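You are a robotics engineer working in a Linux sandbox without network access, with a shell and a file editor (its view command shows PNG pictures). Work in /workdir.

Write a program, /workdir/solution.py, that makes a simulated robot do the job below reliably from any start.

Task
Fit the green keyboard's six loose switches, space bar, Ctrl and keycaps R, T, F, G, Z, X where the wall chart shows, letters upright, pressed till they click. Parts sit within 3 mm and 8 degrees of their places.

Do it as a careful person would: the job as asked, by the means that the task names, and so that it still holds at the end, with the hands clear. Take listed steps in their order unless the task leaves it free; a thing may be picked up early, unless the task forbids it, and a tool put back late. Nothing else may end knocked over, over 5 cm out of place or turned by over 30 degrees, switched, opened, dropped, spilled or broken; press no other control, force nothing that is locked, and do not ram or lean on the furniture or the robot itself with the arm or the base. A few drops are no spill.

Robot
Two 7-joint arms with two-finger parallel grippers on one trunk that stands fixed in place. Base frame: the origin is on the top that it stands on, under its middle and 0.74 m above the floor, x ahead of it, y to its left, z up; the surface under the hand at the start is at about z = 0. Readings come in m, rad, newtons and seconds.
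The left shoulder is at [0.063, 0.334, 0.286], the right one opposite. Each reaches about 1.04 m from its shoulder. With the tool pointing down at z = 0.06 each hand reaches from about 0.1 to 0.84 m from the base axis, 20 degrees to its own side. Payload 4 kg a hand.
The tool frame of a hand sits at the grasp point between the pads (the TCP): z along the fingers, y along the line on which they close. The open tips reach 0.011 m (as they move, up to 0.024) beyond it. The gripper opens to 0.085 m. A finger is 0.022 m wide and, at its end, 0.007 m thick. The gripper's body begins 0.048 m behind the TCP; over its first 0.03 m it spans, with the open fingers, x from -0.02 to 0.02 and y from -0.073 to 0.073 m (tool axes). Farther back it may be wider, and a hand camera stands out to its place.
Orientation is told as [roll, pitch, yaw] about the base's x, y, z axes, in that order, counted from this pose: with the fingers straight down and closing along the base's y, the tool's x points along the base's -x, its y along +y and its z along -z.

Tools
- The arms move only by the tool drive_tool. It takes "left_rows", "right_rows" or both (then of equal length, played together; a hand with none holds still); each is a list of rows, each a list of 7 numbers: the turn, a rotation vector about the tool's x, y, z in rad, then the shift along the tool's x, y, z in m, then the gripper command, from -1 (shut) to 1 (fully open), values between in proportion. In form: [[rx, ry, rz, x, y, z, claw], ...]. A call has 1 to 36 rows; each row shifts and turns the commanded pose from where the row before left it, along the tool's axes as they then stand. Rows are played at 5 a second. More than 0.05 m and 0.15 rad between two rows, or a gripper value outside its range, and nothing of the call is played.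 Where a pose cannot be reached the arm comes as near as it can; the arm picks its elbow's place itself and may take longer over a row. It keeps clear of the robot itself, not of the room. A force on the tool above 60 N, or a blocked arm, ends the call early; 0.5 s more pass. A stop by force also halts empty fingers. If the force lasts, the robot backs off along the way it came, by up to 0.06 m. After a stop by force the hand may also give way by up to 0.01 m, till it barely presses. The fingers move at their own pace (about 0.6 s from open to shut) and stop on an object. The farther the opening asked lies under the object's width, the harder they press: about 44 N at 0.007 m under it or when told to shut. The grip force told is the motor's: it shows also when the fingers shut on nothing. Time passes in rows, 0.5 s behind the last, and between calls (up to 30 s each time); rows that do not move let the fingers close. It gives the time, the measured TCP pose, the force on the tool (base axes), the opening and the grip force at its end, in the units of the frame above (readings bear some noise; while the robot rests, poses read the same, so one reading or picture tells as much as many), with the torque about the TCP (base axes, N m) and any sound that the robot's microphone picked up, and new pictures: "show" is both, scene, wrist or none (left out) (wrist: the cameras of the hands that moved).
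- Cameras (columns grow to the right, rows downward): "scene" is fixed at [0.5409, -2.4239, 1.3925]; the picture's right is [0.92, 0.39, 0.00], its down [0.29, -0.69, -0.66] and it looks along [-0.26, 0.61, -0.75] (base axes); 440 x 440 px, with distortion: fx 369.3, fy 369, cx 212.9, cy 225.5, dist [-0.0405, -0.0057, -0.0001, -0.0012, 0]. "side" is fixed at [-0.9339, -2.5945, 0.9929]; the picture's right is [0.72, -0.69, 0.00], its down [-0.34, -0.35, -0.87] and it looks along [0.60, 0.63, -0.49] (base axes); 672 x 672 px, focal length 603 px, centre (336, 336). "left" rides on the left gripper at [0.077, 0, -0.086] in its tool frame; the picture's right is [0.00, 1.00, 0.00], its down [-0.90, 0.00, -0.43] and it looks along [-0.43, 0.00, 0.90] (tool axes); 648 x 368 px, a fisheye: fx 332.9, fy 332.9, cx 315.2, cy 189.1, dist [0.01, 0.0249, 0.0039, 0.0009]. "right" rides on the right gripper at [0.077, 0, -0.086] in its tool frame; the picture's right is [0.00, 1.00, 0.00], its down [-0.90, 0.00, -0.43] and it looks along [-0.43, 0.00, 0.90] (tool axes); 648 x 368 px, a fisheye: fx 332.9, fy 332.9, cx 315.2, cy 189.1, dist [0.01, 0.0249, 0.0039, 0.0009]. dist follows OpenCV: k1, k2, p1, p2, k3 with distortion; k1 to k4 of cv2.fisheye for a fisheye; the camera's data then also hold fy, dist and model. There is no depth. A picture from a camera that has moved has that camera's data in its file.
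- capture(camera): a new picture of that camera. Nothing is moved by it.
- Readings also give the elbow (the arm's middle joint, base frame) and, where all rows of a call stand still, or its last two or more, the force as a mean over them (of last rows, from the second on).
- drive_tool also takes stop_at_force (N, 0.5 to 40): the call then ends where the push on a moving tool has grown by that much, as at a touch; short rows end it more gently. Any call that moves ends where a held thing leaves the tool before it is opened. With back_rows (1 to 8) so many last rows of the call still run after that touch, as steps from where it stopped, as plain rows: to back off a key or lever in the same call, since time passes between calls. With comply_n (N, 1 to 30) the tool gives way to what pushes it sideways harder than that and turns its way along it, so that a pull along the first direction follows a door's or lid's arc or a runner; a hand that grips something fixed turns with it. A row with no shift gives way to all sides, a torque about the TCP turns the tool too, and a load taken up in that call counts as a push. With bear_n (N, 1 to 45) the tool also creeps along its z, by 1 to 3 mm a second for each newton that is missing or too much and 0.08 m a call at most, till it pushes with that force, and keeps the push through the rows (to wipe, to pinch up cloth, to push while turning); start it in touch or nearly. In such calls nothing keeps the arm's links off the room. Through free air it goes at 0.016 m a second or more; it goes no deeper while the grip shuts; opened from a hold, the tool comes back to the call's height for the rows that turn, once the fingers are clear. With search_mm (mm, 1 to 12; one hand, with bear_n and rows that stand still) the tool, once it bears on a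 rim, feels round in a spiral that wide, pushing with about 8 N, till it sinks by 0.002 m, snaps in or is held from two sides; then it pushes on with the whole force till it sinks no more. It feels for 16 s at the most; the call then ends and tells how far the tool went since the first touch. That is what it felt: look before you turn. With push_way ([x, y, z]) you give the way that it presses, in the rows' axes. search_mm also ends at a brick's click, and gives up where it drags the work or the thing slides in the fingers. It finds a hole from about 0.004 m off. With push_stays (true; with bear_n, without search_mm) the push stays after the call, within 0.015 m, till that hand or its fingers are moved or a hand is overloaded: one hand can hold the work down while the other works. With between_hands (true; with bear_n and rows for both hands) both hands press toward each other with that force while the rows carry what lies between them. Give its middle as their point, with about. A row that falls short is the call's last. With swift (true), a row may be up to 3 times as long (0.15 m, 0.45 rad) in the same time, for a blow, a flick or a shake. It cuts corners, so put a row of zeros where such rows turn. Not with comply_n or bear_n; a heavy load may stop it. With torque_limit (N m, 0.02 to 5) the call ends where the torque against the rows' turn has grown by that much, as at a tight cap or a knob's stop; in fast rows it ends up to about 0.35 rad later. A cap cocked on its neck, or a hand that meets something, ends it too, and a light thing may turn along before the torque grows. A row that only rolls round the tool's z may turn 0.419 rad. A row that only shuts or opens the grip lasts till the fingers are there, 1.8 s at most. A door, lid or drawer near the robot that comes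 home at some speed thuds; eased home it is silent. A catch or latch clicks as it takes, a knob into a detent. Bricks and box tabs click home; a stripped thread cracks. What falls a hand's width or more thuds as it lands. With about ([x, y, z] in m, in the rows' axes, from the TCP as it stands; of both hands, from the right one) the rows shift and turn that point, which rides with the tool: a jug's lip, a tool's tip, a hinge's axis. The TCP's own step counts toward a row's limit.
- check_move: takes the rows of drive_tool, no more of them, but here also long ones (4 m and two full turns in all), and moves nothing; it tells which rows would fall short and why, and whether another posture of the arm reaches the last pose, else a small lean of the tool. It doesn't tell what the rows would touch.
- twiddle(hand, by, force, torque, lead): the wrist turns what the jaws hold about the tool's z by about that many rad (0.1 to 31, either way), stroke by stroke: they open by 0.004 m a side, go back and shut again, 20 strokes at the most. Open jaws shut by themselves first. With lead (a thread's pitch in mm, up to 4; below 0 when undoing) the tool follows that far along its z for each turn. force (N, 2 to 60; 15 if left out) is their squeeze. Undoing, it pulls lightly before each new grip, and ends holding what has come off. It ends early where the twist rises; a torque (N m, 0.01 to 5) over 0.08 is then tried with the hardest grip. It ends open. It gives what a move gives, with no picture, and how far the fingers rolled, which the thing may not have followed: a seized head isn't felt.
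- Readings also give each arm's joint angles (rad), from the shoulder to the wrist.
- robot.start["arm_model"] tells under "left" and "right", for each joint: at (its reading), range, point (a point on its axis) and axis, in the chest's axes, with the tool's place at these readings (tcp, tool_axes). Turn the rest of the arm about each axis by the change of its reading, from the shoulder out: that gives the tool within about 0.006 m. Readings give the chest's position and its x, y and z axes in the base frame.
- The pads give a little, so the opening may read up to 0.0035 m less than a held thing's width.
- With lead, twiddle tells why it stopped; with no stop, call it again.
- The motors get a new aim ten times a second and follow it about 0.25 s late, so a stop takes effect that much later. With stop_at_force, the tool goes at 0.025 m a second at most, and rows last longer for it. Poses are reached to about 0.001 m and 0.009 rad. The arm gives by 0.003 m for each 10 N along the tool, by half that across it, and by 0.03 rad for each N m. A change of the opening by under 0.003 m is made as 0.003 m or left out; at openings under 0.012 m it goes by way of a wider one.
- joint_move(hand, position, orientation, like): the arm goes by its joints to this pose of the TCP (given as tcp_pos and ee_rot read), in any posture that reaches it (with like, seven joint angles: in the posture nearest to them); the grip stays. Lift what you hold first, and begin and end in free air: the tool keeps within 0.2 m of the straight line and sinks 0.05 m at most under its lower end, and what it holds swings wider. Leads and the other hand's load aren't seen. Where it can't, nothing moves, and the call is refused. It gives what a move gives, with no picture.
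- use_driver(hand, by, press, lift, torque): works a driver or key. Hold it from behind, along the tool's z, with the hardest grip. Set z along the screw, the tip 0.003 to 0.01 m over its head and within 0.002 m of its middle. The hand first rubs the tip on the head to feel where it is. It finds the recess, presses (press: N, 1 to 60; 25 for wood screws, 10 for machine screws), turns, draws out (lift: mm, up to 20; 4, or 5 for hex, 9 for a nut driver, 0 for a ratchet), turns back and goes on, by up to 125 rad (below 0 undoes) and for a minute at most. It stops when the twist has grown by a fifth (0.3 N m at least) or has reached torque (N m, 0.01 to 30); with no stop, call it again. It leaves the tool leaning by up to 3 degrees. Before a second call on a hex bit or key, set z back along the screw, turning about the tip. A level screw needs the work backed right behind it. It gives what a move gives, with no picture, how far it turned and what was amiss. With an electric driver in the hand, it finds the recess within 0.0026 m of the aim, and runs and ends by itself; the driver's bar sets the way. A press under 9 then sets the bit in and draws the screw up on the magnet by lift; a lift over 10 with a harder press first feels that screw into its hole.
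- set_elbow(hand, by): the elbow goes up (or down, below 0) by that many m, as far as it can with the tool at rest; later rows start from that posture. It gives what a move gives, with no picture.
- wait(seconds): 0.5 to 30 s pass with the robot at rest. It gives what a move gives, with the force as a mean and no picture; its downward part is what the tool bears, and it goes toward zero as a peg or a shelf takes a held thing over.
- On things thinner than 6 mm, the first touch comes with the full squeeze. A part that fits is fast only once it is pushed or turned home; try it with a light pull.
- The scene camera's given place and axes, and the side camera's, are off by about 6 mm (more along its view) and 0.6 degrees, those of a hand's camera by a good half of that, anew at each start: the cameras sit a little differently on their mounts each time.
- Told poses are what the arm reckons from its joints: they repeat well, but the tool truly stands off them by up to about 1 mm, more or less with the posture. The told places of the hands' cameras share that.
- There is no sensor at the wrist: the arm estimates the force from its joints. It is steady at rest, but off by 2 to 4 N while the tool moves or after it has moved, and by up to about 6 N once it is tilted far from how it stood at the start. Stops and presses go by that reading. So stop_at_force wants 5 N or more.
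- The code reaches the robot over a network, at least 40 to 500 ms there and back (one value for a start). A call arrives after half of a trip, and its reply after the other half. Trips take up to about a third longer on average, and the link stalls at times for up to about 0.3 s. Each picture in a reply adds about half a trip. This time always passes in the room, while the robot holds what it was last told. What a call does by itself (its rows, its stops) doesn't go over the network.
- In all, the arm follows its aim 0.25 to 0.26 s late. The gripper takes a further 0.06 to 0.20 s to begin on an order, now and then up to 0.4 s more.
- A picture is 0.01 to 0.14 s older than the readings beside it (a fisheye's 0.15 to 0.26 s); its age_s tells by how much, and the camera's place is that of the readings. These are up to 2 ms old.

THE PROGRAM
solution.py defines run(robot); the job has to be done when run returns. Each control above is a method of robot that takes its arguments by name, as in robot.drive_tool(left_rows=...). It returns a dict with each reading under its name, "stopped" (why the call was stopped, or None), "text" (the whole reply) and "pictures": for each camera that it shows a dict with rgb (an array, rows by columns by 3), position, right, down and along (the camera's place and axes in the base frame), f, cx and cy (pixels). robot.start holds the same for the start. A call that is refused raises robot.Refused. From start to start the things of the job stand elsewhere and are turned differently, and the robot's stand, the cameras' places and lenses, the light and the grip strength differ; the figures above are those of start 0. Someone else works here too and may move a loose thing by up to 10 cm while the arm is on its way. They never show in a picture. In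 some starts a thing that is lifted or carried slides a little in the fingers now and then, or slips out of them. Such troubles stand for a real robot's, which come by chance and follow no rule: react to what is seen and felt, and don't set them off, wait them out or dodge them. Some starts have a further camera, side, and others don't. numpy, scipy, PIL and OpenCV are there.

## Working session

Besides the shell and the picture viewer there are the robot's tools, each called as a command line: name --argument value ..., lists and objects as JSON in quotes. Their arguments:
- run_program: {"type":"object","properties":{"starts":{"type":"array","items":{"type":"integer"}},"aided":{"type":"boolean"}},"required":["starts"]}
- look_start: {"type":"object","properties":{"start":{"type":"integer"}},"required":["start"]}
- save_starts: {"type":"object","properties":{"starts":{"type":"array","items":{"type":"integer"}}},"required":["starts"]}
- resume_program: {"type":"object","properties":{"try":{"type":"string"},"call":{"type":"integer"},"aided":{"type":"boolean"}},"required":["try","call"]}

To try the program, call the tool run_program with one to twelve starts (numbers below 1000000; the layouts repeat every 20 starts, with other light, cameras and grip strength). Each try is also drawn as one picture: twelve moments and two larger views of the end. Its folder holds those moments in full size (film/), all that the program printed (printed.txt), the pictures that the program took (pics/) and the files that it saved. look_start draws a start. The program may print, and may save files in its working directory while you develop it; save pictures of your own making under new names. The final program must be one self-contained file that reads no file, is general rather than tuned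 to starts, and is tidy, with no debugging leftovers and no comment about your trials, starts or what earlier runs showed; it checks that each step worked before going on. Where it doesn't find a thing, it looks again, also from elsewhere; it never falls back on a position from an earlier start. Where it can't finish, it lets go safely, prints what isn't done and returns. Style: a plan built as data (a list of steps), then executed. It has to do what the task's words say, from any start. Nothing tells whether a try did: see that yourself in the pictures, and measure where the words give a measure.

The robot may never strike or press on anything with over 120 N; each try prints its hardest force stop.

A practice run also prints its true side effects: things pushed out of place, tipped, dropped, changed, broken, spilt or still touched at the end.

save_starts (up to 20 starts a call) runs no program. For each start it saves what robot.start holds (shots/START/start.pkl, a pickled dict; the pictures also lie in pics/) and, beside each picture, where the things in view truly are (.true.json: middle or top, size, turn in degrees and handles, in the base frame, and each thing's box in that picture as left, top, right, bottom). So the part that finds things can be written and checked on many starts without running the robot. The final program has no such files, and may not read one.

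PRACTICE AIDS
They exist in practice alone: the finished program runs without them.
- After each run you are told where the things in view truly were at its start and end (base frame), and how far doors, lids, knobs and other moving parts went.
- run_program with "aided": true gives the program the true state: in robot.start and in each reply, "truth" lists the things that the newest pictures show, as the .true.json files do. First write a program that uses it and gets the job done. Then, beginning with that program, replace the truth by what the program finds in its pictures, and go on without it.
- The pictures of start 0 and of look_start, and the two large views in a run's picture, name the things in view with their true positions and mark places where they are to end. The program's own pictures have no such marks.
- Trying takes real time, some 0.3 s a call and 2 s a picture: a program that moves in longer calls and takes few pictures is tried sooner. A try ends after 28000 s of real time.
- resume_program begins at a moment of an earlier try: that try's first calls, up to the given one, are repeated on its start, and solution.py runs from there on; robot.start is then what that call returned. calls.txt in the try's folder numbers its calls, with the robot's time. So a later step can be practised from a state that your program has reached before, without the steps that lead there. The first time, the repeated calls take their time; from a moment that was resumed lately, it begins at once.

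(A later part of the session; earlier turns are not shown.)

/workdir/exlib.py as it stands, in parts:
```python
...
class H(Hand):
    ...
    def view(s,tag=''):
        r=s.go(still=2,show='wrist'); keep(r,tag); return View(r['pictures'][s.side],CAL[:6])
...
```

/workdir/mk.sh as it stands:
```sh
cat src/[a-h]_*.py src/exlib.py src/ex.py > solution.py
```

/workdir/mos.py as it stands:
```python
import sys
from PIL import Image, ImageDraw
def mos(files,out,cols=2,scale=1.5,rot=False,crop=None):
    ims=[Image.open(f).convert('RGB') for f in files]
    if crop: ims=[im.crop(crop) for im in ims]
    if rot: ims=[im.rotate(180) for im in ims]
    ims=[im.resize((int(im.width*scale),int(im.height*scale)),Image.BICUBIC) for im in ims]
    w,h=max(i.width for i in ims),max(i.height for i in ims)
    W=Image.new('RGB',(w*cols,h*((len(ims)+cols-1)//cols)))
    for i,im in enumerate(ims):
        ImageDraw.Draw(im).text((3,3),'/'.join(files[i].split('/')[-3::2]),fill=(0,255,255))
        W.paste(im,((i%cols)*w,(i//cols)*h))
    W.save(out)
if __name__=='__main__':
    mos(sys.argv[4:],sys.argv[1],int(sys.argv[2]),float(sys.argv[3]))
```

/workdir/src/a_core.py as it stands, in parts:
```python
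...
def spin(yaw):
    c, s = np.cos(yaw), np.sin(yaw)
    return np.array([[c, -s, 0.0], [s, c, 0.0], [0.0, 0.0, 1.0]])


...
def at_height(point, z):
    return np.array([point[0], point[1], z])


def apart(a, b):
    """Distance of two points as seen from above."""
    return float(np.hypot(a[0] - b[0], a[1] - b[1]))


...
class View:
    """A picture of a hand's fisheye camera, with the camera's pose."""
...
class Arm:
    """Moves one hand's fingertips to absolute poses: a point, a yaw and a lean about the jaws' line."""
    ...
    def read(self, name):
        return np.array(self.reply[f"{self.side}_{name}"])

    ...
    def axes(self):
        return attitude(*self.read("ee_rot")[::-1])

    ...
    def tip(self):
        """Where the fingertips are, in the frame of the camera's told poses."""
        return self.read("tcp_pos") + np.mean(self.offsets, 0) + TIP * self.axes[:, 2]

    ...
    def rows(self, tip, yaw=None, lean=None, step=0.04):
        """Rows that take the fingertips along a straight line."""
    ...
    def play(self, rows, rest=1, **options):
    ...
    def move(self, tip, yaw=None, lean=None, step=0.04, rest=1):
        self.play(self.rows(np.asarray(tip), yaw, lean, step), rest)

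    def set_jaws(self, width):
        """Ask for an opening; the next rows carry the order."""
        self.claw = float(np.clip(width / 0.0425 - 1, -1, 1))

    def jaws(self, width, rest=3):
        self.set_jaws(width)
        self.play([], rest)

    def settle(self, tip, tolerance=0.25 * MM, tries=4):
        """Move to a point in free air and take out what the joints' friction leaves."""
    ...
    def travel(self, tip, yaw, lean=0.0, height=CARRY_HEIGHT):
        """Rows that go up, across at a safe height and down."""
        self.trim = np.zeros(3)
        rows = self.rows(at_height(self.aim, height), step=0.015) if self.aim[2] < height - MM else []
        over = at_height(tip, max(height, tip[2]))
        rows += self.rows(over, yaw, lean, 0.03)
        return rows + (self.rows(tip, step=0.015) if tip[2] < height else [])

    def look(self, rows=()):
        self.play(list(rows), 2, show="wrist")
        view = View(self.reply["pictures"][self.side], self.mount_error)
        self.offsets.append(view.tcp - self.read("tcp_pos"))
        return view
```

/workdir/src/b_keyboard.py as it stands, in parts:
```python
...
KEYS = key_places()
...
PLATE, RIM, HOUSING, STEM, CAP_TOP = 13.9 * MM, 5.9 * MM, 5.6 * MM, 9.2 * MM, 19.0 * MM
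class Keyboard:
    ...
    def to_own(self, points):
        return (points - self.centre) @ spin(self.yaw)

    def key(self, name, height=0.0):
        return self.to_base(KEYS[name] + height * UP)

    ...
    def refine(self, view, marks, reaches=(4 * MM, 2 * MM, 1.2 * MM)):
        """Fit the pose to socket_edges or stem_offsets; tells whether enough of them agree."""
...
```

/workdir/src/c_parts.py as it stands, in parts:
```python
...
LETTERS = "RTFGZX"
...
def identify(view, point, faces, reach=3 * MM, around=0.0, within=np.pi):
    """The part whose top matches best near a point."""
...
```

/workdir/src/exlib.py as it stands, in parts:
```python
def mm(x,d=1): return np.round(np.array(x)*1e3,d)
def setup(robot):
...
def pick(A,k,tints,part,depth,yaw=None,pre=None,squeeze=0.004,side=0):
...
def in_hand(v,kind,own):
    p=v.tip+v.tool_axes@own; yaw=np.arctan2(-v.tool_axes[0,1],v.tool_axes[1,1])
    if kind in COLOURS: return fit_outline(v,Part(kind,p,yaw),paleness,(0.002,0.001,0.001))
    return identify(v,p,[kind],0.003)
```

run_program --starts '[41,47]'

```text
start 41: the program ran to its end; ended at 260 s after 148 calls; force stops 0; side effects: none; picture: runs/015_start41/film.png
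truly, at the start (base frame, m): red key switch middle [0.394, 0.019, 0.01], turned -123.0 degrees; red key switch middle [0.395, -0.016, 0.01], turned -101.0 degrees; red key switch middle [0.399, -0.048, 0.01], turned -90.0 degrees; red key switch middle [0.426, 0.02, 0.01], turned -73.0 degrees; brown key switch middle [0.428, -0.011, 0.01], turned -76.0 degrees; brown key switch middle [0.43, -0.047, 0.01], turned -79.0 degrees; letter keycap middle [0.382, 0.187, 0.009], turned -65.0 degrees; letter keycap middle [0.383, 0.151, 0.009], turned -91.0 degrees; letter keycap middle [0.385, 0.118, 0.009], turned -70.0 degrees; letter keycap middle [0.416, 0.189, 0.009], turned -85.0 degrees; letter keycap middle [0.42, 0.154, 0.009], turned -70.0 degrees; letter keycap middle [0.42, 0.118, 0.009], turned -76.0 degrees; space bar middle [0.383, -0.214, 0.005], turned 96.0 degrees; control keycap middle [0.274, -0.163, 0.005], turned -98.0 degrees; kettle lid middle [0.611, 0.354, 0.215], turned to -0.0 degrees (shut 0.0, open 82.0); keycap middle [0.52, -0.08, 0.028], turned -81.0 degrees
truly, at the end (base frame, m): red key switch middle [0.317, -0.072, 0.014], turned -88.0 degrees; red key switch middle [0.318, -0.101, 0.014], turned -88.0 degrees; red key switch middle [0.314, -0.006, 0.014], turned -88.0 degrees; red key switch middle [0.426, 0.02, 0.01], turned -73.0 degrees; brown key switch middle [0.428, -0.01, 0.01], turned -76.0 degrees; brown key switch middle [0.43, -0.047, 0.01], turned -78.0 degrees; letter keycap middle [0.382, 0.187, 0.009], turned -65.0 degrees; letter keycap middle [0.383, 0.151, 0.009], turned -91.0 degrees; letter keycap middle [0.385, 0.118, 0.009], turned -70.0 degrees; letter keycap middle [0.416, 0.189, 0.009], turned -85.0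 degrees; letter keycap middle [0.42, 0.154, 0.009], turned -70.0 degrees; letter keycap middle [0.42, 0.118, 0.009], turned -76.0 degrees; space bar middle [0.383, -0.214, 0.005], turned 96.0 degrees; control keycap middle [0.274, -0.163, 0.005], turned -98.0 degrees; switch stem middle [0.317, -0.072, 0.021], slid to -0.0 (shut 0.0, open 0.003); home key socket middle [0.318, -0.101, 0.007], slid to -0.0 (shut 0.0, open 0.0)
truly, parts that move: kettle lid turns from 0 (shut) to 82 (open) degrees: -0 at the start, -0 to -0 on the way, -0 at the end; home key socket slides from 0 (shut) to 0 (open) mm: -0 at the start, -0 to -0 on the way, -0 at the end; right key socket slides from 0 (shut) to 0 (open) mm: -0 at the start, -0 to -0 on the way, -0 at the end; end key socket slides from 0 (shut) to 0 (open) mm: -0 at the start, -0 to -0 on the way, -0 at the end; switch stem slides from 0 (shut) to 3 (open) mm: -0 at the start, -0 to 3.2 on the way, -0 at the end; zero key socket slides from 0 (shut) to 0 (open) mm: -0 at the start, -0 to -0 on the way, -0 at the end; minus key socket slides from 0 (shut) to 0 (open) mm: -0 at the start, -0 to -0 on the way, -0 at the end; quote key socket slides from 0 (shut) to 0 (open) mm: -0 at the start, -0 to -0 on the way, -0 at the end
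6 [('Space', 0.69), ('Ctrl', 0.84), ('X', 0.96), ('Z', 0.94), ('G', 0.94), ('F', 0.95), ('T', 0.93), ('R', 0.94)]
pick red 0.89 0.85 ztri 13.0 z 14.7 off [ 0.5 -0.2 -2.4] -0.3 [ 0.5 -0.2 -2.4] w 12.8 19.6
0 own [ 0.52  0.18 -2.4 ] [ 0.    0.27 -2.4 ] [-0.19  0.26 -2.4 ] 1.0 -0.004
   7 [ 0.14 -0.35  0.9 ] [ 0.19 -0.1   0.4 ] [ 0.3 -0.   0.4] [0.3 0.1 0.4] [0.28 0.22 0.4 ] [0.38 0.22 0.4 ] [0.38 0.22 0.4 ] [0.41 0.24 0.4 ] [-0.34 -0.28 -1.5 ]
   walls [-0.31 -0.28 -1.7 ] [-0.94 -0.25 -1.7 ] [-0.9   0.08 -1.7 ] [-0.37 -0.37 -1.6 ] [-0.47 -0.37 -1.6 ]
   kb moved [-0.16 -0.36  0.  ]
   press heard: clickheard: snap [[6.9, 4.7], [5.9, 12.6]]
pick red 0.95 0.81 ztri 13.6 z 14.8 off [ 0.1 -0.1 -2.7] 0.1 [ 0.1 -0.1 -2.7] w 13.2 18.9
Back own [ 0.14  0.14 -2.7 ] [ 0.39  0.21 -2.7 ] [-0.19  0.27 -2.7 ] 1.0 -0.006
   0 [0.07 0.66 0.37] [ 0.06  0.36 -1.53]
   walls [ 0.41  0.35 -1.53] [-0.29  0.38 -1.33] [-0.45  0.29 -1.63] [-0.36 -0.09 -1.63] [-0.36 -0.02 -1.63]
   kb moved [-0.19  0.21  0.  ]
   press heard: clickheard: snap [[6.9, 6.9], [6.1, 15.4]]
pick red 0.9 0.87 ztri 14.9 z 14.7 off [ 0.5  0.  -2.6] -0.4 [ 0.5  0.1 -2.6] w 13.2 18.8
Home own [ 0.5  -0.13 -2.6 ] [ 0.27  0.22 -2.6 ] [-0.08  0.21 -2.6 ] 1.0 0.001
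   10 [0.01 0.97 1.15] [0.   0.87 0.55] [-0.    0.84  0.45] [-0.01  0.74  0.45] [-0.01  0.74  0.45] [-0.01  0.74  0.45] [0.15 0.74 0.45] [0.14 0.64 0.45] [0.77 0.09 0.45] [ 0.75 -0.31  0.45] [ 0.75 -0.31  0.45] [ 1.14 -0.78 -0.95]
   walls [ 1.17  0.07 -0.95] [-0.79  0.01 -1.55] [-0.82  0.11 -1.65] [-0.36 -0.47 -1.35] [-0.33  0.04 -1.45]
   kb moved [-0.24 -0.01  0.  ]
   press heard: clickheard: snap [[6.8, 5.3], [5.8, 14.2]]

start 47: the program crashed; ended at 132 s after 76 calls; force stops 0; side effects: none; picture: runs/015_start47/film.png
truly, at the start (base frame, m): red key switch middle [0.35, 0.025, 0.01], turned -121.0 degrees; red key switch middle [0.352, -0.01, 0.01], turned -99.0 degrees; red key switch middle [0.356, -0.042, 0.01], turned -88.0 degrees; red key switch middle [0.382, 0.027, 0.01], turned -72.0 degrees; brown key switch middle [0.385, -0.004, 0.01], turned -75.0 degrees; brown key switch middle [0.388, -0.04, 0.01], turned -77.0 degrees; letter keycap middle [0.326, 0.186, 0.009], turned -69.0 degrees; letter keycap middle [0.325, 0.15, 0.009], turned -95.0 degrees; letter keycap middle [0.325, 0.118, 0.009], turned -74.0 degrees; letter keycap middle [0.361, 0.186, 0.009], turned -89.0 degrees; letter keycap middle [0.362, 0.151, 0.009], turned -74.0 degrees; letter keycap middle [0.36, 0.115, 0.009], turned -80.0 degrees; space bar middle [0.21, -0.184, 0.005], turned 88.0 degrees; control keycap middle [0.335, -0.102, 0.005], turned 112.0 degrees; kettle lid middle [0.561, 0.404, 0.215], turned to -0.0 degrees (shut 0.0, open 82.0); lid middle [0.66, 0.2, 0.21], turned -90.0 degrees
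truly, at the end (base frame, m): red key switch middle [0.265, 0.045, 0.014], turned -87.0 degrees; red key switch middle [0.352, -0.01, 0.01], turned -99.0 degrees; red key switch middle [0.356, -0.042, 0.01], turned -88.0 degrees; red key switch middle [0.378, 0.012, 0.012], turned 143.0 degrees; brown key switch middle [0.385, -0.004, 0.01], turned -75.0 degrees; brown key switch middle [0.388, -0.04, 0.01], turned -77.0 degrees; letter keycap middle [0.326, 0.186, 0.009], turned -69.0 degrees; letter keycap middle [0.325, 0.15, 0.009], turned -95.0 degrees; letter keycap middle [0.325, 0.118, 0.009], turned -74.0 degrees; letter keycap middle [0.361, 0.186, 0.009], turned -89.0 degrees; letter keycap middle [0.362, 0.151, 0.009], turned -74.0 degrees; letter keycap middle [0.36, 0.115, 0.009], turned -80.0 degrees; space bar middle [0.21, -0.184, 0.005], turned 88.0 degrees; control keycap middle [0.335, -0.102, 0.005], turned 112.0 degrees; switch stem middle [0.385, -0.004, 0.017], slid to -0.0 (shut 0.0, open 0.003); switch stem middle [0.352, -0.01, 0.017], slid to -0.0 (shut 0.0, open 0.003)
truly, parts that move: kettle lid turns from 0 (shut) to 82 (open) degrees: -0 at the start, -0 to -0 on the way, -0 at the end; desk fan vanes turns from 0 (shut) to 180 (open) degrees: 0 at the start, 0 to 0 on the way, 0 at the end; page down key socket slides from 0 (shut) to 0 (open) mm: -0 at the start, -0 to -0 on the way, -0 at the end; page up key socket slides from 0 (shut) to 0 (open) mm: -0 at the start, -0 to -0 on the way, -0 at the end; zero key socket slides from 0 (shut) to 0 (open) mm: -0 at the start, -0 to -0 on the way, -0 at the end; minus key socket slides from 0 (shut) to 0 (open) mm: -0 at the start, -0 to -0 on the way, -0 at the end; quote key socket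 slides from 0 (shut) to 0 (open) mm: -0 at the start, -0 to -0 on the way, -0 at the end; shift key socket slides from 0 (shut) to 0 (open) mm: -0 at the start, -0 to -0 on the way, -0 at the end
6 [('Ctrl', 0.89), ('Space', 0.75), ('Ctrl', 0.83), ('G', 0.94), ('X', 0.96), ('Z', 0.97), ('R', 0.96), ('T', 0.97), ('F', 0.96), ('Ctrl', 0.81)]
pick red 0.94 0.87 ztri 13.8 z 14.4 off [-0.1  0.2 -2.8] -0.1 [-0.2  0.2 -2.7] w 13.1 20.8
0 own [-0.23 -0.19 -2.7 ] [-0.3   0.32 -2.7 ] [-0.62  0.31 -2.7 ] 1.0 0.001
   4 [0.15 0.79 0.36] [ 0.14  0.69 -0.64] [ 0.14  0.71 -0.64] [ 0.08  0.41 -0.74] [ 0.16  0.01 -0.74] [ 0.59 -0.41 -1.84]
   walls [ 1.06 -0.09 -2.14] [ 0.34  0.05 -2.04] [ 0.18  0.44 -2.14] [ 0.19 -0.25 -1.94] [ 0.2  -0.19 -1.94]
   kb moved [-0.16 -0.21  0.  ]
   press heard: clickheard: snap [[5.8, 4.8], [5.3, 13.6], [4.9, 14.0]]
pick red 0.9 0.78 ztri 15.6 z 14.3 off [-0.3  0.3 -2.4] -0.9 [-0.3  0.1 -2.4] w 12.9 19.7
Traceback (most recent call last):
  File "solution.py", line 710, in run
    v=A.look(A.travel(k.key(name,0.036),k.yaw)); k.refine(v,k.socket_edges); h=in_hand(v,'red',own); o1=v.tool_axes.T@(h.top-v.tip)
  File "solution.py", line 201, in look
    self.play(list(rows), 2, show="wrist")
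    ~~~~~~~~~^^^^^^^^^^^^^^^^^^^^^^^^^^^^^
  File "solution.py", line 169, in play
    raise Trouble(f"the {self.side} arm stopped: {self.reply['stopped']}")
<run_path>.Trouble: the right arm stopped: stopped in row 4 (right hand): the held thing left the tool; the commanded pose is now the measured one
```

```bash
cd /workdir && tail -4 runs/015_start47/calls.txt; ls runs/015_start47/pics | tail -6; ls runs/015_start47/film; python -c "
from mos import mos
import glob
fs=sorted(glob.glob('runs/015_start47/pics/*_right.png'))[-3:]
mos(fs,'v/a.png',cols=3,scale=1.3,crop=(170,20,490,300))
"
```

```text
73 128.2 s drive_tool
74 129.2 s drive_tool
75 130.6 s drive_tool
76 131.8 s drive_tool
077_right.json
077_right.png
079_right.json
079_right.png
095_right.json
095_right.png
00_0s.png
01_13s.png
02_26s.png
03_31s.png
04_53s.png
05_64s.png
06_75s.png
07_86s.png
08_100s.png
09_107s.png
10_121s.png
11_132s.png
```

View /workdir/v/a.png

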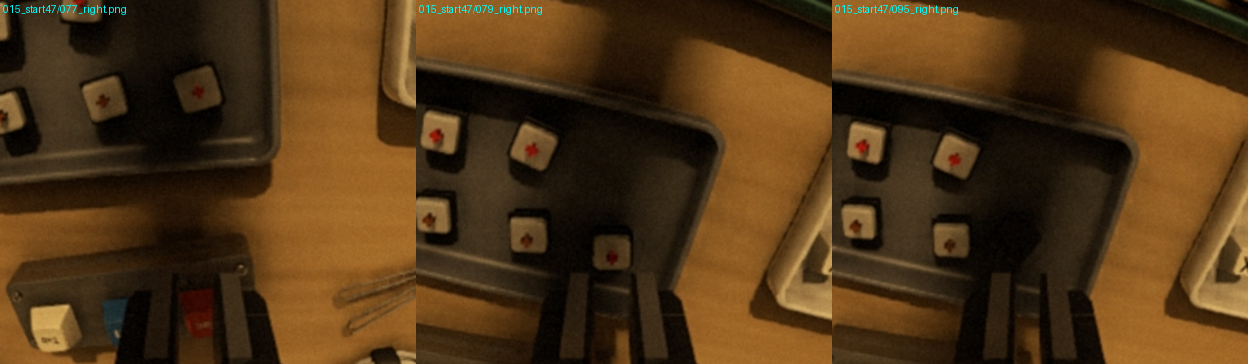

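```bash
cd /workdir && cat > src/ex.py <<'EOF'
def run(robot):
    A=Arm(robot,'right'); A.set_jaws(0.0089); p=A.tip
    for z in (0.002,0.004,0.008,0.012,0.016,0.02,0.025,0.03,0.038):
        try: A.look(A.rows(p+[0,0,z],step=0.004))
        except Trouble as e: print(e); break
        print(z,mm(A.opening),A.read('grip_force'),[(t['centre'],t['tilt']) for t in A.reply['truth'] if 'key switch' in t['name'] and apart(t['centre'],p)<0.02])
    print(A.reply['text'][-400:])
EOF
sh mk.sh
```

```text
(no output)
```

resume_program --try "015_start47" --call 75 --aided true

```text
start 47: the program crashed; ended at 131 s after 0 calls; force stops 0; side effects: key switch is still touched; picture: runs/016_start47/film.png
truly, at the start (base frame, m): red key switch middle [0.35, 0.025, 0.01], turned -121.0 degrees; red key switch middle [0.352, -0.01, 0.01], turned -99.0 degrees; red key switch middle [0.356, -0.042, 0.01], turned -88.0 degrees; red key switch middle [0.382, 0.027, 0.01], turned -72.0 degrees; brown key switch middle [0.385, -0.004, 0.01], turned -75.0 degrees; brown key switch middle [0.388, -0.04, 0.01], turned -77.0 degrees; letter keycap middle [0.326, 0.186, 0.009], turned -69.0 degrees; letter keycap middle [0.325, 0.15, 0.009], turned -95.0 degrees; letter keycap middle [0.325, 0.118, 0.009], turned -74.0 degrees; letter keycap middle [0.361, 0.186, 0.009], turned -89.0 degrees; letter keycap middle [0.362, 0.151, 0.009], turned -74.0 degrees; letter keycap middle [0.36, 0.115, 0.009], turned -80.0 degrees; space bar middle [0.21, -0.184, 0.005], turned 88.0 degrees; control keycap middle [0.335, -0.102, 0.005], turned 112.0 degrees; kettle lid middle [0.561, 0.404, 0.215], turned to -0.0 degrees (shut 0.0, open 82.0); lid middle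 [0.66, 0.2, 0.21], turned -90.0 degrees
truly, at the end (base frame, m): red key switch middle [0.265, 0.045, 0.014], turned -87.0 degrees; red key switch middle [0.352, -0.01, 0.01], turned -99.0 degrees; red key switch middle [0.356, -0.042, 0.01], turned -88.0 degrees; red key switch middle [0.382, 0.027, 0.01], turned -72.0 degrees; brown key switch middle [0.385, -0.004, 0.01], turned -75.0 degrees; brown key switch middle [0.388, -0.04, 0.01], turned -77.0 degrees; letter keycap middle [0.326, 0.186, 0.009], turned -69.0 degrees; letter keycap middle [0.325, 0.15, 0.009], turned -95.0 degrees; letter keycap middle [0.325, 0.118, 0.009], turned -74.0 degrees; letter keycap middle [0.361, 0.186, 0.009], turned -89.0 degrees; letter keycap middle [0.362, 0.151, 0.009], turned -74.0 degrees; letter keycap middle [0.36, 0.115, 0.009], turned -80.0 degrees; space bar middle [0.21, -0.184, 0.005], turned 88.0 degrees; control keycap middle [0.335, -0.102, 0.005], turned 112.0 degrees; switch stem middle [0.382, 0.027, 0.017], slid to -0.0 (shut 0.0, open 0.003); switch stem middle [0.385, -0.004, 0.017], slid to -0.0 (shut 0.0, open 0.003)
truly, parts that move: kettle lid turns from 0 (shut) to 82 (open) degrees: -0 at the start, -0 to -0 on the way, -0 at the end; desk fan vanes turns from 0 (shut) to 180 (open) degrees: 0 at the start, 0 to 0 on the way, 0 at the end; page down key socket slides from 0 (shut) to 0 (open) mm: -0 at the start, -0 to -0 on the way, -0 at the end; page up key socket slides from 0 (shut) to 0 (open) mm: -0 at the start, -0 to -0 on the way, -0 at the end; zero key socket slides from 0 (shut) to 0 (open) mm: -0 at the start, -0 to 0.3 on the way, -0 at the end; minus key socket slides from 0 (shut) to 0 (open) mm: -0 at the start, -0 to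 -0 on the way, -0 at the end; quote key socket slides from 0 (shut) to 0 (open) mm: -0 at the start, -0 to -0 on the way, -0 at the end; shift key socket slides from 0 (shut) to 0 (open) mm: -0 at the start, -0 to -0 on the way, -0 at the end
Traceback (most recent call last):
  File "solution.py", line 703, in run
    A=Arm(robot,'right'); A.set_jaws(0.0089); p=A.tip
  File "solution.py", line 120, in __init__
    self.offsets = [View(robot.start["pictures"][side]).tcp - self.read("tcp_pos")]
                         ~~~~~~~~~~~~~~~~~~~~~~~^^^^^^
KeyError: 'right'
```

```bash
cd /workdir && python - <<'EOF'
s=open('src/a_core.py').read()
s=s.replace('''        self.offsets = [View(robot.start["pictures"][side]).tcp - self.read("tcp_pos")]
''','''        self.offset, self.looks = np.zeros(3), 0      # from the told TCP to the camera's idea of it
''').replace('np.mean(self.offsets, 0)','self.offset').replace('''        self.offsets.append(view.tcp - self.read("tcp_pos"))
''','''        self.looks += 1
        change = (view.tcp - self.read("tcp_pos") - self.offset) / self.looks
        self.offset, self.aim = self.offset + change, self.aim + change
''')
open('src/a_core.py','w').write(s)
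EOF
sh mk.sh
```

```text
(no output)
```

resume_program --try "015_start47" --call 75 --aided true

```text
start 47: the program ran to its end; ended at 142 s after 9 calls; force stops 0; side effects: key switch is still touched; picture: runs/017_start47/film.png
truly, at the start (base frame, m): red key switch middle [0.35, 0.025, 0.01], turned -121.0 degrees; red key switch middle [0.352, -0.01, 0.01], turned -99.0 degrees; red key switch middle [0.356, -0.042, 0.01], turned -88.0 degrees; red key switch middle [0.382, 0.027, 0.01], turned -72.0 degrees; brown key switch middle [0.385, -0.004, 0.01], turned -75.0 degrees; brown key switch middle [0.388, -0.04, 0.01], turned -77.0 degrees; letter keycap middle [0.326, 0.186, 0.009], turned -69.0 degrees; letter keycap middle [0.325, 0.15, 0.009], turned -95.0 degrees; letter keycap middle [0.325, 0.118, 0.009], turned -74.0 degrees; letter keycap middle [0.361, 0.186, 0.009], turned -89.0 degrees; letter keycap middle [0.362, 0.151, 0.009], turned -74.0 degrees; letter keycap middle [0.36, 0.115, 0.009], turned -80.0 degrees; space bar middle [0.21, -0.184, 0.005], turned 88.0 degrees; control keycap middle [0.335, -0.102, 0.005], turned 112.0 degrees; kettle lid middle [0.561, 0.404, 0.215], turned to -0.0 degrees (shut 0.0, open 82.0); lid middle [0.66, 0.2, 0.21], turned -90.0 degrees
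truly, at the end (base frame, m): red key switch middle [0.265, 0.045, 0.014], turned -87.0 degrees; red key switch middle [0.352, -0.01, 0.01], turned -99.0 degrees; red key switch middle [0.356, -0.042, 0.01], turned -88.0 degrees; red key switch middle [0.381, 0.026, 0.048], turned -72.0 degrees; brown key switch middle [0.385, -0.004, 0.01], turned -75.0 degrees; brown key switch middle [0.388, -0.04, 0.01], turned -77.0 degrees; letter keycap middle [0.326, 0.186, 0.009], turned -69.0 degrees; letter keycap middle [0.325, 0.15, 0.009], turned -95.0 degrees; letter keycap middle [0.325, 0.118, 0.009], turned -74.0 degrees; letter keycap middle [0.361, 0.186, 0.009], turned -89.0 degrees; letter keycap middle [0.362, 0.151, 0.009], turned -74.0 degrees; letter keycap middle [0.36, 0.115, 0.009], turned -80.0 degrees; space bar middle [0.21, -0.184, 0.005], turned 88.0 degrees; control keycap middle [0.335, -0.102, 0.005], turned 112.0 degrees; switch stem middle [0.381, 0.026, 0.055], slid to -0.0 (shut 0.0, open 0.003); switch stem middle [0.385, -0.004, 0.017], slid to -0.0 (shut 0.0, open 0.003)
truly, parts that move: kettle lid turns from 0 (shut) to 82 (open) degrees: -0 at the start, -0 to -0 on the way, -0 at the end; switch stem slides from 0 (shut) to 3 (open) mm: -0 at the start, -0 to -0 on the way, -0 at the end
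0.002 12.9 20.8 [([0.382, 0.027, 0.012], 0)]
0.004 12.9 20.1 [([0.382, 0.027, 0.013], 0)]
0.008 12.9 20.0 [([0.382, 0.027, 0.018], 0)]
0.012 12.9 20.1 [([0.381, 0.027, 0.022], 0)]
0.016 12.9 20.3 [([0.381, 0.026, 0.026], 0)]
0.02 12.9 20.3 [([0.382, 0.026, 0.03], 0)]
0.025 12.9 20.5 [([0.381, 0.026, 0.035], 0)]
0.03 12.9 20.5 [([0.382, 0.026, 0.039], 0)]
0.038 12.9 20.5 [([0.381, 0.026, 0.048], 0)]
.7]
right_mean force: [-1.04, 0.47, -0.64]
right_ft_torque: [0.03, -0.2, -0.15]
right_opening: 0.0129
right_grip_force: 20.5
right_joint angles: [0.531, 0.744, -0.487, 1.698, 0.454, 0.815, 2.232]
right_elbow: [0.307, -0.192, 0.5981]
right joints allow a turn about the tool's z of: [6.283, -1.396]
chest position: [0.0, -0.0001, 0.2857]
chest axes: [[1.0, 0.0, 0.0], [0.0, 1.0, 0.0], [0.0, 0.0, 1.0]]
```

```bash
cd /workdir && cat > src/ex.py <<'EOF'
def run(robot):
    A=Arm(robot,'right'); A.set_jaws(0.0089); p=A.tip
    def rep():
        print(mm(A.tip),mm(A.opening),A.read('grip_force'),[(t['centre'],t['tilt']) for t in A.reply['truth'] if 'key switch' in t['name'] and apart(t['centre'],A.tip)<0.025])
    for q in ([0.267,-0.02,0.05],at_height(p,0.02),[0.267,-0.02,0.05],at_height(p,0.02),[0.267,-0.02,0.05],[0.25,0.1,0.05],[0.3,-0.1,0.05]):
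        try: A.look(A.travel(np.array(q),0.05)); rep()
        except Trouble as e: print(e); rep(); break
EOF
sh mk.sh
```

```text
(no output)
```

resume_program --try "015_start47" --call 75 --aided true

```text
start 47: the program ran to its end; ended at 143 s after 5 calls; force stops 0; side effects: none; picture: runs/018_start47/film.png
truly, at the start (base frame, m): red key switch middle [0.35, 0.025, 0.01], turned -121.0 degrees; red key switch middle [0.352, -0.01, 0.01], turned -99.0 degrees; red key switch middle [0.356, -0.042, 0.01], turned -88.0 degrees; red key switch middle [0.382, 0.027, 0.01], turned -72.0 degrees; brown key switch middle [0.385, -0.004, 0.01], turned -75.0 degrees; brown key switch middle [0.388, -0.04, 0.01], turned -77.0 degrees; letter keycap middle [0.326, 0.186, 0.009], turned -69.0 degrees; letter keycap middle [0.325, 0.15, 0.009], turned -95.0 degrees; letter keycap middle [0.325, 0.118, 0.009], turned -74.0 degrees; letter keycap middle [0.361, 0.186, 0.009], turned -89.0 degrees; letter keycap middle [0.362, 0.151, 0.009], turned -74.0 degrees; letter keycap middle [0.36, 0.115, 0.009], turned -80.0 degrees; space bar middle [0.21, -0.184, 0.005], turned 88.0 degrees; control keycap middle [0.335, -0.102, 0.005], turned 112.0 degrees; kettle lid middle [0.561, 0.404, 0.215], turned to -0.0 degrees (shut 0.0, open 82.0); lid middle [0.66, 0.2, 0.21], turned -90.0 degrees
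truly, at the end (base frame, m): red key switch middle [0.265, 0.045, 0.014], turned -87.0 degrees; red key switch middle [0.352, -0.01, 0.01], turned -99.0 degrees; red key switch middle [0.356, -0.042, 0.01], turned -88.0 degrees; red key switch middle [0.313, 0.006, 0.008], turned 115.0 degrees; brown key switch middle [0.385, -0.004, 0.01], turned -75.0 degrees; letter keycap middle [0.326, 0.186, 0.009], turned -69.0 degrees; letter keycap middle [0.325, 0.15, 0.009], turned -95.0 degrees; letter keycap middle [0.325, 0.118, 0.009], turned -74.0 degrees; letter keycap middle [0.361, 0.186, 0.009], turned -89.0 degrees; letter keycap middle [0.362, 0.151, 0.009], turned -74.0 degrees; letter keycap middle [0.36, 0.115, 0.009], turned -80.0 degrees; space bar middle [0.21, -0.184, 0.005], turned 88.0 degrees; control keycap middle [0.335, -0.102, 0.005], turned 112.0 degrees; back key socket middle [0.269, -0.022, 0.007], slid to -0.0 (shut 0.0, open 0.0); equals key socket middle [0.267, 0.007, 0.007], slid to -0.0 (shut 0.0, open 0.0); close bracket key socket middle [0.249, -0.004, 0.007], slid to -0.0 (shut 0.0, open 0.0)
truly, parts that move: kettle lid turns from 0 (shut) to 82 (open) degrees: -0 at the start, -0 to -0 on the way, -0 at the end; switch stem slides from 0 (shut) to 3 (open) mm: -0 at the start, -0 to -0 on the way, -0 at the end; back key socket slides from 0 (shut) to 0 (open) mm: -0 at the start, -0 to -0 on the way, -0 at the end; backslash key socket slides from 0 (shut) to 0 (open) mm: -0 at the start, -0 to -0 on the way, -0 at the end; close bracket key socket slides from 0 (shut) to 0 (open) mm: -0 at the start, -0 to -0 on the way, -0 at the end; equals key socket slides from 0 (shut) to 0 (open) mm: -0 at the start, -0 to -0 on the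 way, -0 at the end
[267.5 -19.6  49.9] 12.9 19.9 [([0.268, -0.02, 0.048], 0)]
[381.9  26.1  20.1] 12.9 20.3 [([0.382, 0.026, 0.018], 0)]
[267.1 -19.4  49.6] 12.9 20.3 [([0.267, -0.02, 0.047], 0)]
[381.4  25.9  19.5] 12.9 20.1 [([0.382, 0.026, 0.017], 0)]
the right arm stopped: stopped in row 8 (right hand): the held thing left the tool; the commanded pose is now the measured one
[284.  -12.7  50.5] 8.7 0.1 []
```

```bash
cd /workdir
cat > src/ex.py <<'EOF'
def run(robot):
    A=Arm(robot,'right'); A.set_jaws(0.035); p=np.array([0.335,-0.102,0.0015]); yaw=np.radians(25)
    def rep():
        return [(*mm(A.axes.T@(t['centre']-A.tip),0),t['tilt'],round(t['yaw']-np.degrees(A.yaw))) for t in A.reply['truth'] if 'control' in t['name']]
    A.play(A.travel(p,yaw)); A.jaws(0.022); A.jaws(0.017); last=None
    for i in range(30):
        q=[0.335,-0.102-0.12*(i%2),0.05 if i%6<5 else 0.01]
        try: A.look(A.travel(np.array(q),yaw))
        except Trouble as e: print(i,e,rep()); break
        r=np.array(rep()[0]) if rep() else np.zeros(5)
        if last is None or abs(r-last).max()>1.5: print(i,A.reply['time'],r,mm(A.opening),A.read('grip_force')); last=r
EOF
sh mk.sh
```

```text
(no output)
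```

resume_program --try "015_start47" --call 14 --aided true

```text
start 47: the program ran to its end; ended at 58 s after 6 calls; force stops 0; side effects: none; picture: runs/019_start47/film.png
truly, at the start (base frame, m): red key switch middle [0.35, 0.025, 0.01], turned -121.0 degrees; red key switch middle [0.352, -0.01, 0.01], turned -99.0 degrees; red key switch middle [0.356, -0.042, 0.01], turned -88.0 degrees; red key switch middle [0.382, 0.027, 0.01], turned -72.0 degrees; brown key switch middle [0.385, -0.004, 0.01], turned -75.0 degrees; brown key switch middle [0.388, -0.04, 0.01], turned -77.0 degrees; letter keycap middle [0.326, 0.186, 0.009], turned -69.0 degrees; letter keycap middle [0.325, 0.15, 0.009], turned -95.0 degrees; letter keycap middle [0.325, 0.118, 0.009], turned -74.0 degrees; letter keycap middle [0.361, 0.186, 0.009], turned -89.0 degrees; letter keycap middle [0.362, 0.151, 0.009], turned -74.0 degrees; letter keycap middle [0.36, 0.115, 0.009], turned -80.0 degrees; space bar middle [0.21, -0.184, 0.005], turned 88.0 degrees; control keycap middle [0.335, -0.102, 0.005], turned 112.0 degrees; kettle lid middle [0.561, 0.404, 0.215], turned to -0.0 degrees (shut 0.0, open 82.0); lid middle [0.66, 0.2, 0.21], turned -90.0 degrees
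truly, at the end (base frame, m): red key switch middle [0.35, 0.025, 0.01], turned -121.0 degrees; red key switch middle [0.352, -0.01, 0.01], turned -99.0 degrees; red key switch middle [0.356, -0.042, 0.01], turned -88.0 degrees; red key switch middle [0.382, 0.027, 0.01], turned -72.0 degrees; brown key switch middle [0.385, -0.004, 0.01], turned -75.0 degrees; brown key switch middle [0.388, -0.04, 0.01], turned -77.0 degrees; letter keycap middle [0.326, 0.186, 0.009], turned -69.0 degrees; letter keycap middle [0.325, 0.15, 0.009], turned -95.0 degrees; letter keycap middle [0.325, 0.118, 0.009], turned -74.0 degrees; letter keycap middle [0.361, 0.186, 0.009], turned -89.0 degrees; letter keycap middle [0.362, 0.151, 0.009], turned -74.0 degrees; letter keycap middle [0.36, 0.115, 0.009], turned -80.0 degrees; space bar middle [0.21, -0.184, 0.005], turned 88.0 degrees; control keycap middle [0.335, -0.153, 0.005], turned 109.0 degrees; home key socket middle [0.27, -0.05, 0.007], slid to -0.0 (shut 0.0, open 0.0); switch stem middle [0.352, -0.01, 0.017], slid to -0.0 (shut 0.0, open 0.003)
truly, parts that move: kettle lid turns from 0 (shut) to 82 (open) degrees: -0 at the start, -0 to -0 on the way, -0 at the end; desk fan vanes turns from 0 (shut) to 180 (open) degrees: 0 at the start, 0 to 0 on the way, 0 at the end; page down key socket slides from 0 (shut) to 0 (open) mm: -0 at the start, -0 to -0 on the way, -0 at the end; page up key socket slides from 0 (shut) to 0 (open) mm: -0 at the start, -0 to -0 on the way, -0 at the end; zero key socket slides from 0 (shut) to 0 (open) mm: -0 at the start, -0 to -0 on the way, -0 at the end; minus key socket slides from 0 (shut) to 0 (open) mm: -0 at the start, -0 to -0 on the way, -0 at the end; quote key socket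 slides from 0 (shut) to 0 (open) mm: -0 at the start, -0 to -0 on the way, -0 at the end; shift key socket slides from 0 (shut) to 0 (open) mm: -0 at the start, -0 to -0 on the way, -0 at the end
0 54.2 [-0.  1. -3.  0. 87.] 20.7 17.7
2 the right arm stopped: stopped in row 6 (right hand): the held thing left the tool; the commanded pose is now the measured one [(np.float64(20.0), np.float64(-46.0), np.float64(45.0), 0, 84)]
```

```bash
cd /workdir
cat > src/ex.py <<'EOF'
def run(robot):
    A,k,tints,parts=setup(robot)
    for name in LETTERS:
      try:
        part=max([p for p in parts if p.kind==name],key=lambda p:p.score)
        own=pick(A,k,tints,part,0.003 if name in 'TZ' else 0.0016,squeeze=0.002)
        v=A.look(A.travel(k.key(name,0.036),k.yaw)); ok=k.refine(v,k.stem_offsets); h=in_hand(v,name,own); o1=v.tool_axes.T@(h.top-v.tip)
        print(name,ok,'own',mm(own,2),mm(o1,2),round(h.score,2),round(h.yaw-k.yaw,3))
        c=at_height(k.key(name)-(h.top-v.tip),k.centre[2]+CAP_TOP+0.0006)
        A.settle(c+[0,0,0.002]); A.move(c,step=0.001); e=mm(A.tip-c); f=A.read('contact_force')[2]
        A.jaws(0.021); v=A.look(A.rows(c+[0,0,0.025],step=0.005)); k.refine(v,k.stem_offsets); q=identify(v,k.key(name,CAP_TOP+0.0006),[name])
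        print('   set',e,f,'->',mm(k.to_own(q.top)-KEYS[name]),round(np.degrees(q.yaw-k.yaw),1),round(q.score,2))
        A.set_jaws(0); p=k.key(name,CAP_TOP+0.003)+spin(k.yaw)@([-0.002,0,0] if name in 'FGZ' else [0.002,0,0] if name in 'RT' else [0,-0.002,0]); A.move(p+[0,0,0.01],k.yaw-(np.pi/2 if name=='X' else 0)); A.settle(p); A.heard=''; out=[]
        for z in (0.0,-0.004,-0.008,-0.010,-0.012,-0.014):
            A.move(at_height(p,k.centre[2]+CAP_TOP+z),step=0.002); out.append((mm(A.tip[2]-k.centre[2]),A.read('contact_force')[2]))
            if 'snap' in A.heard: break
        k.caps.add(name); v=A.look(A.rows(p,step=0.004)+A.rows(c+[0,0,0.025],k.yaw)); k0=k.key(name); k.refine(v,k.stem_offsets); q=identify(v,k.key(name,CAP_TOP),[name])
        print('   press',A.heard,np.array(out).tolist(),mm(k.to_own(q.top)-KEYS[name]),round(np.degrees(q.yaw-k.yaw),1),'kb',mm(k.key(name)-k0))
      except Trouble as e: print(name,e)
EOF
sh mk.sh
```

```text
(no output)
```

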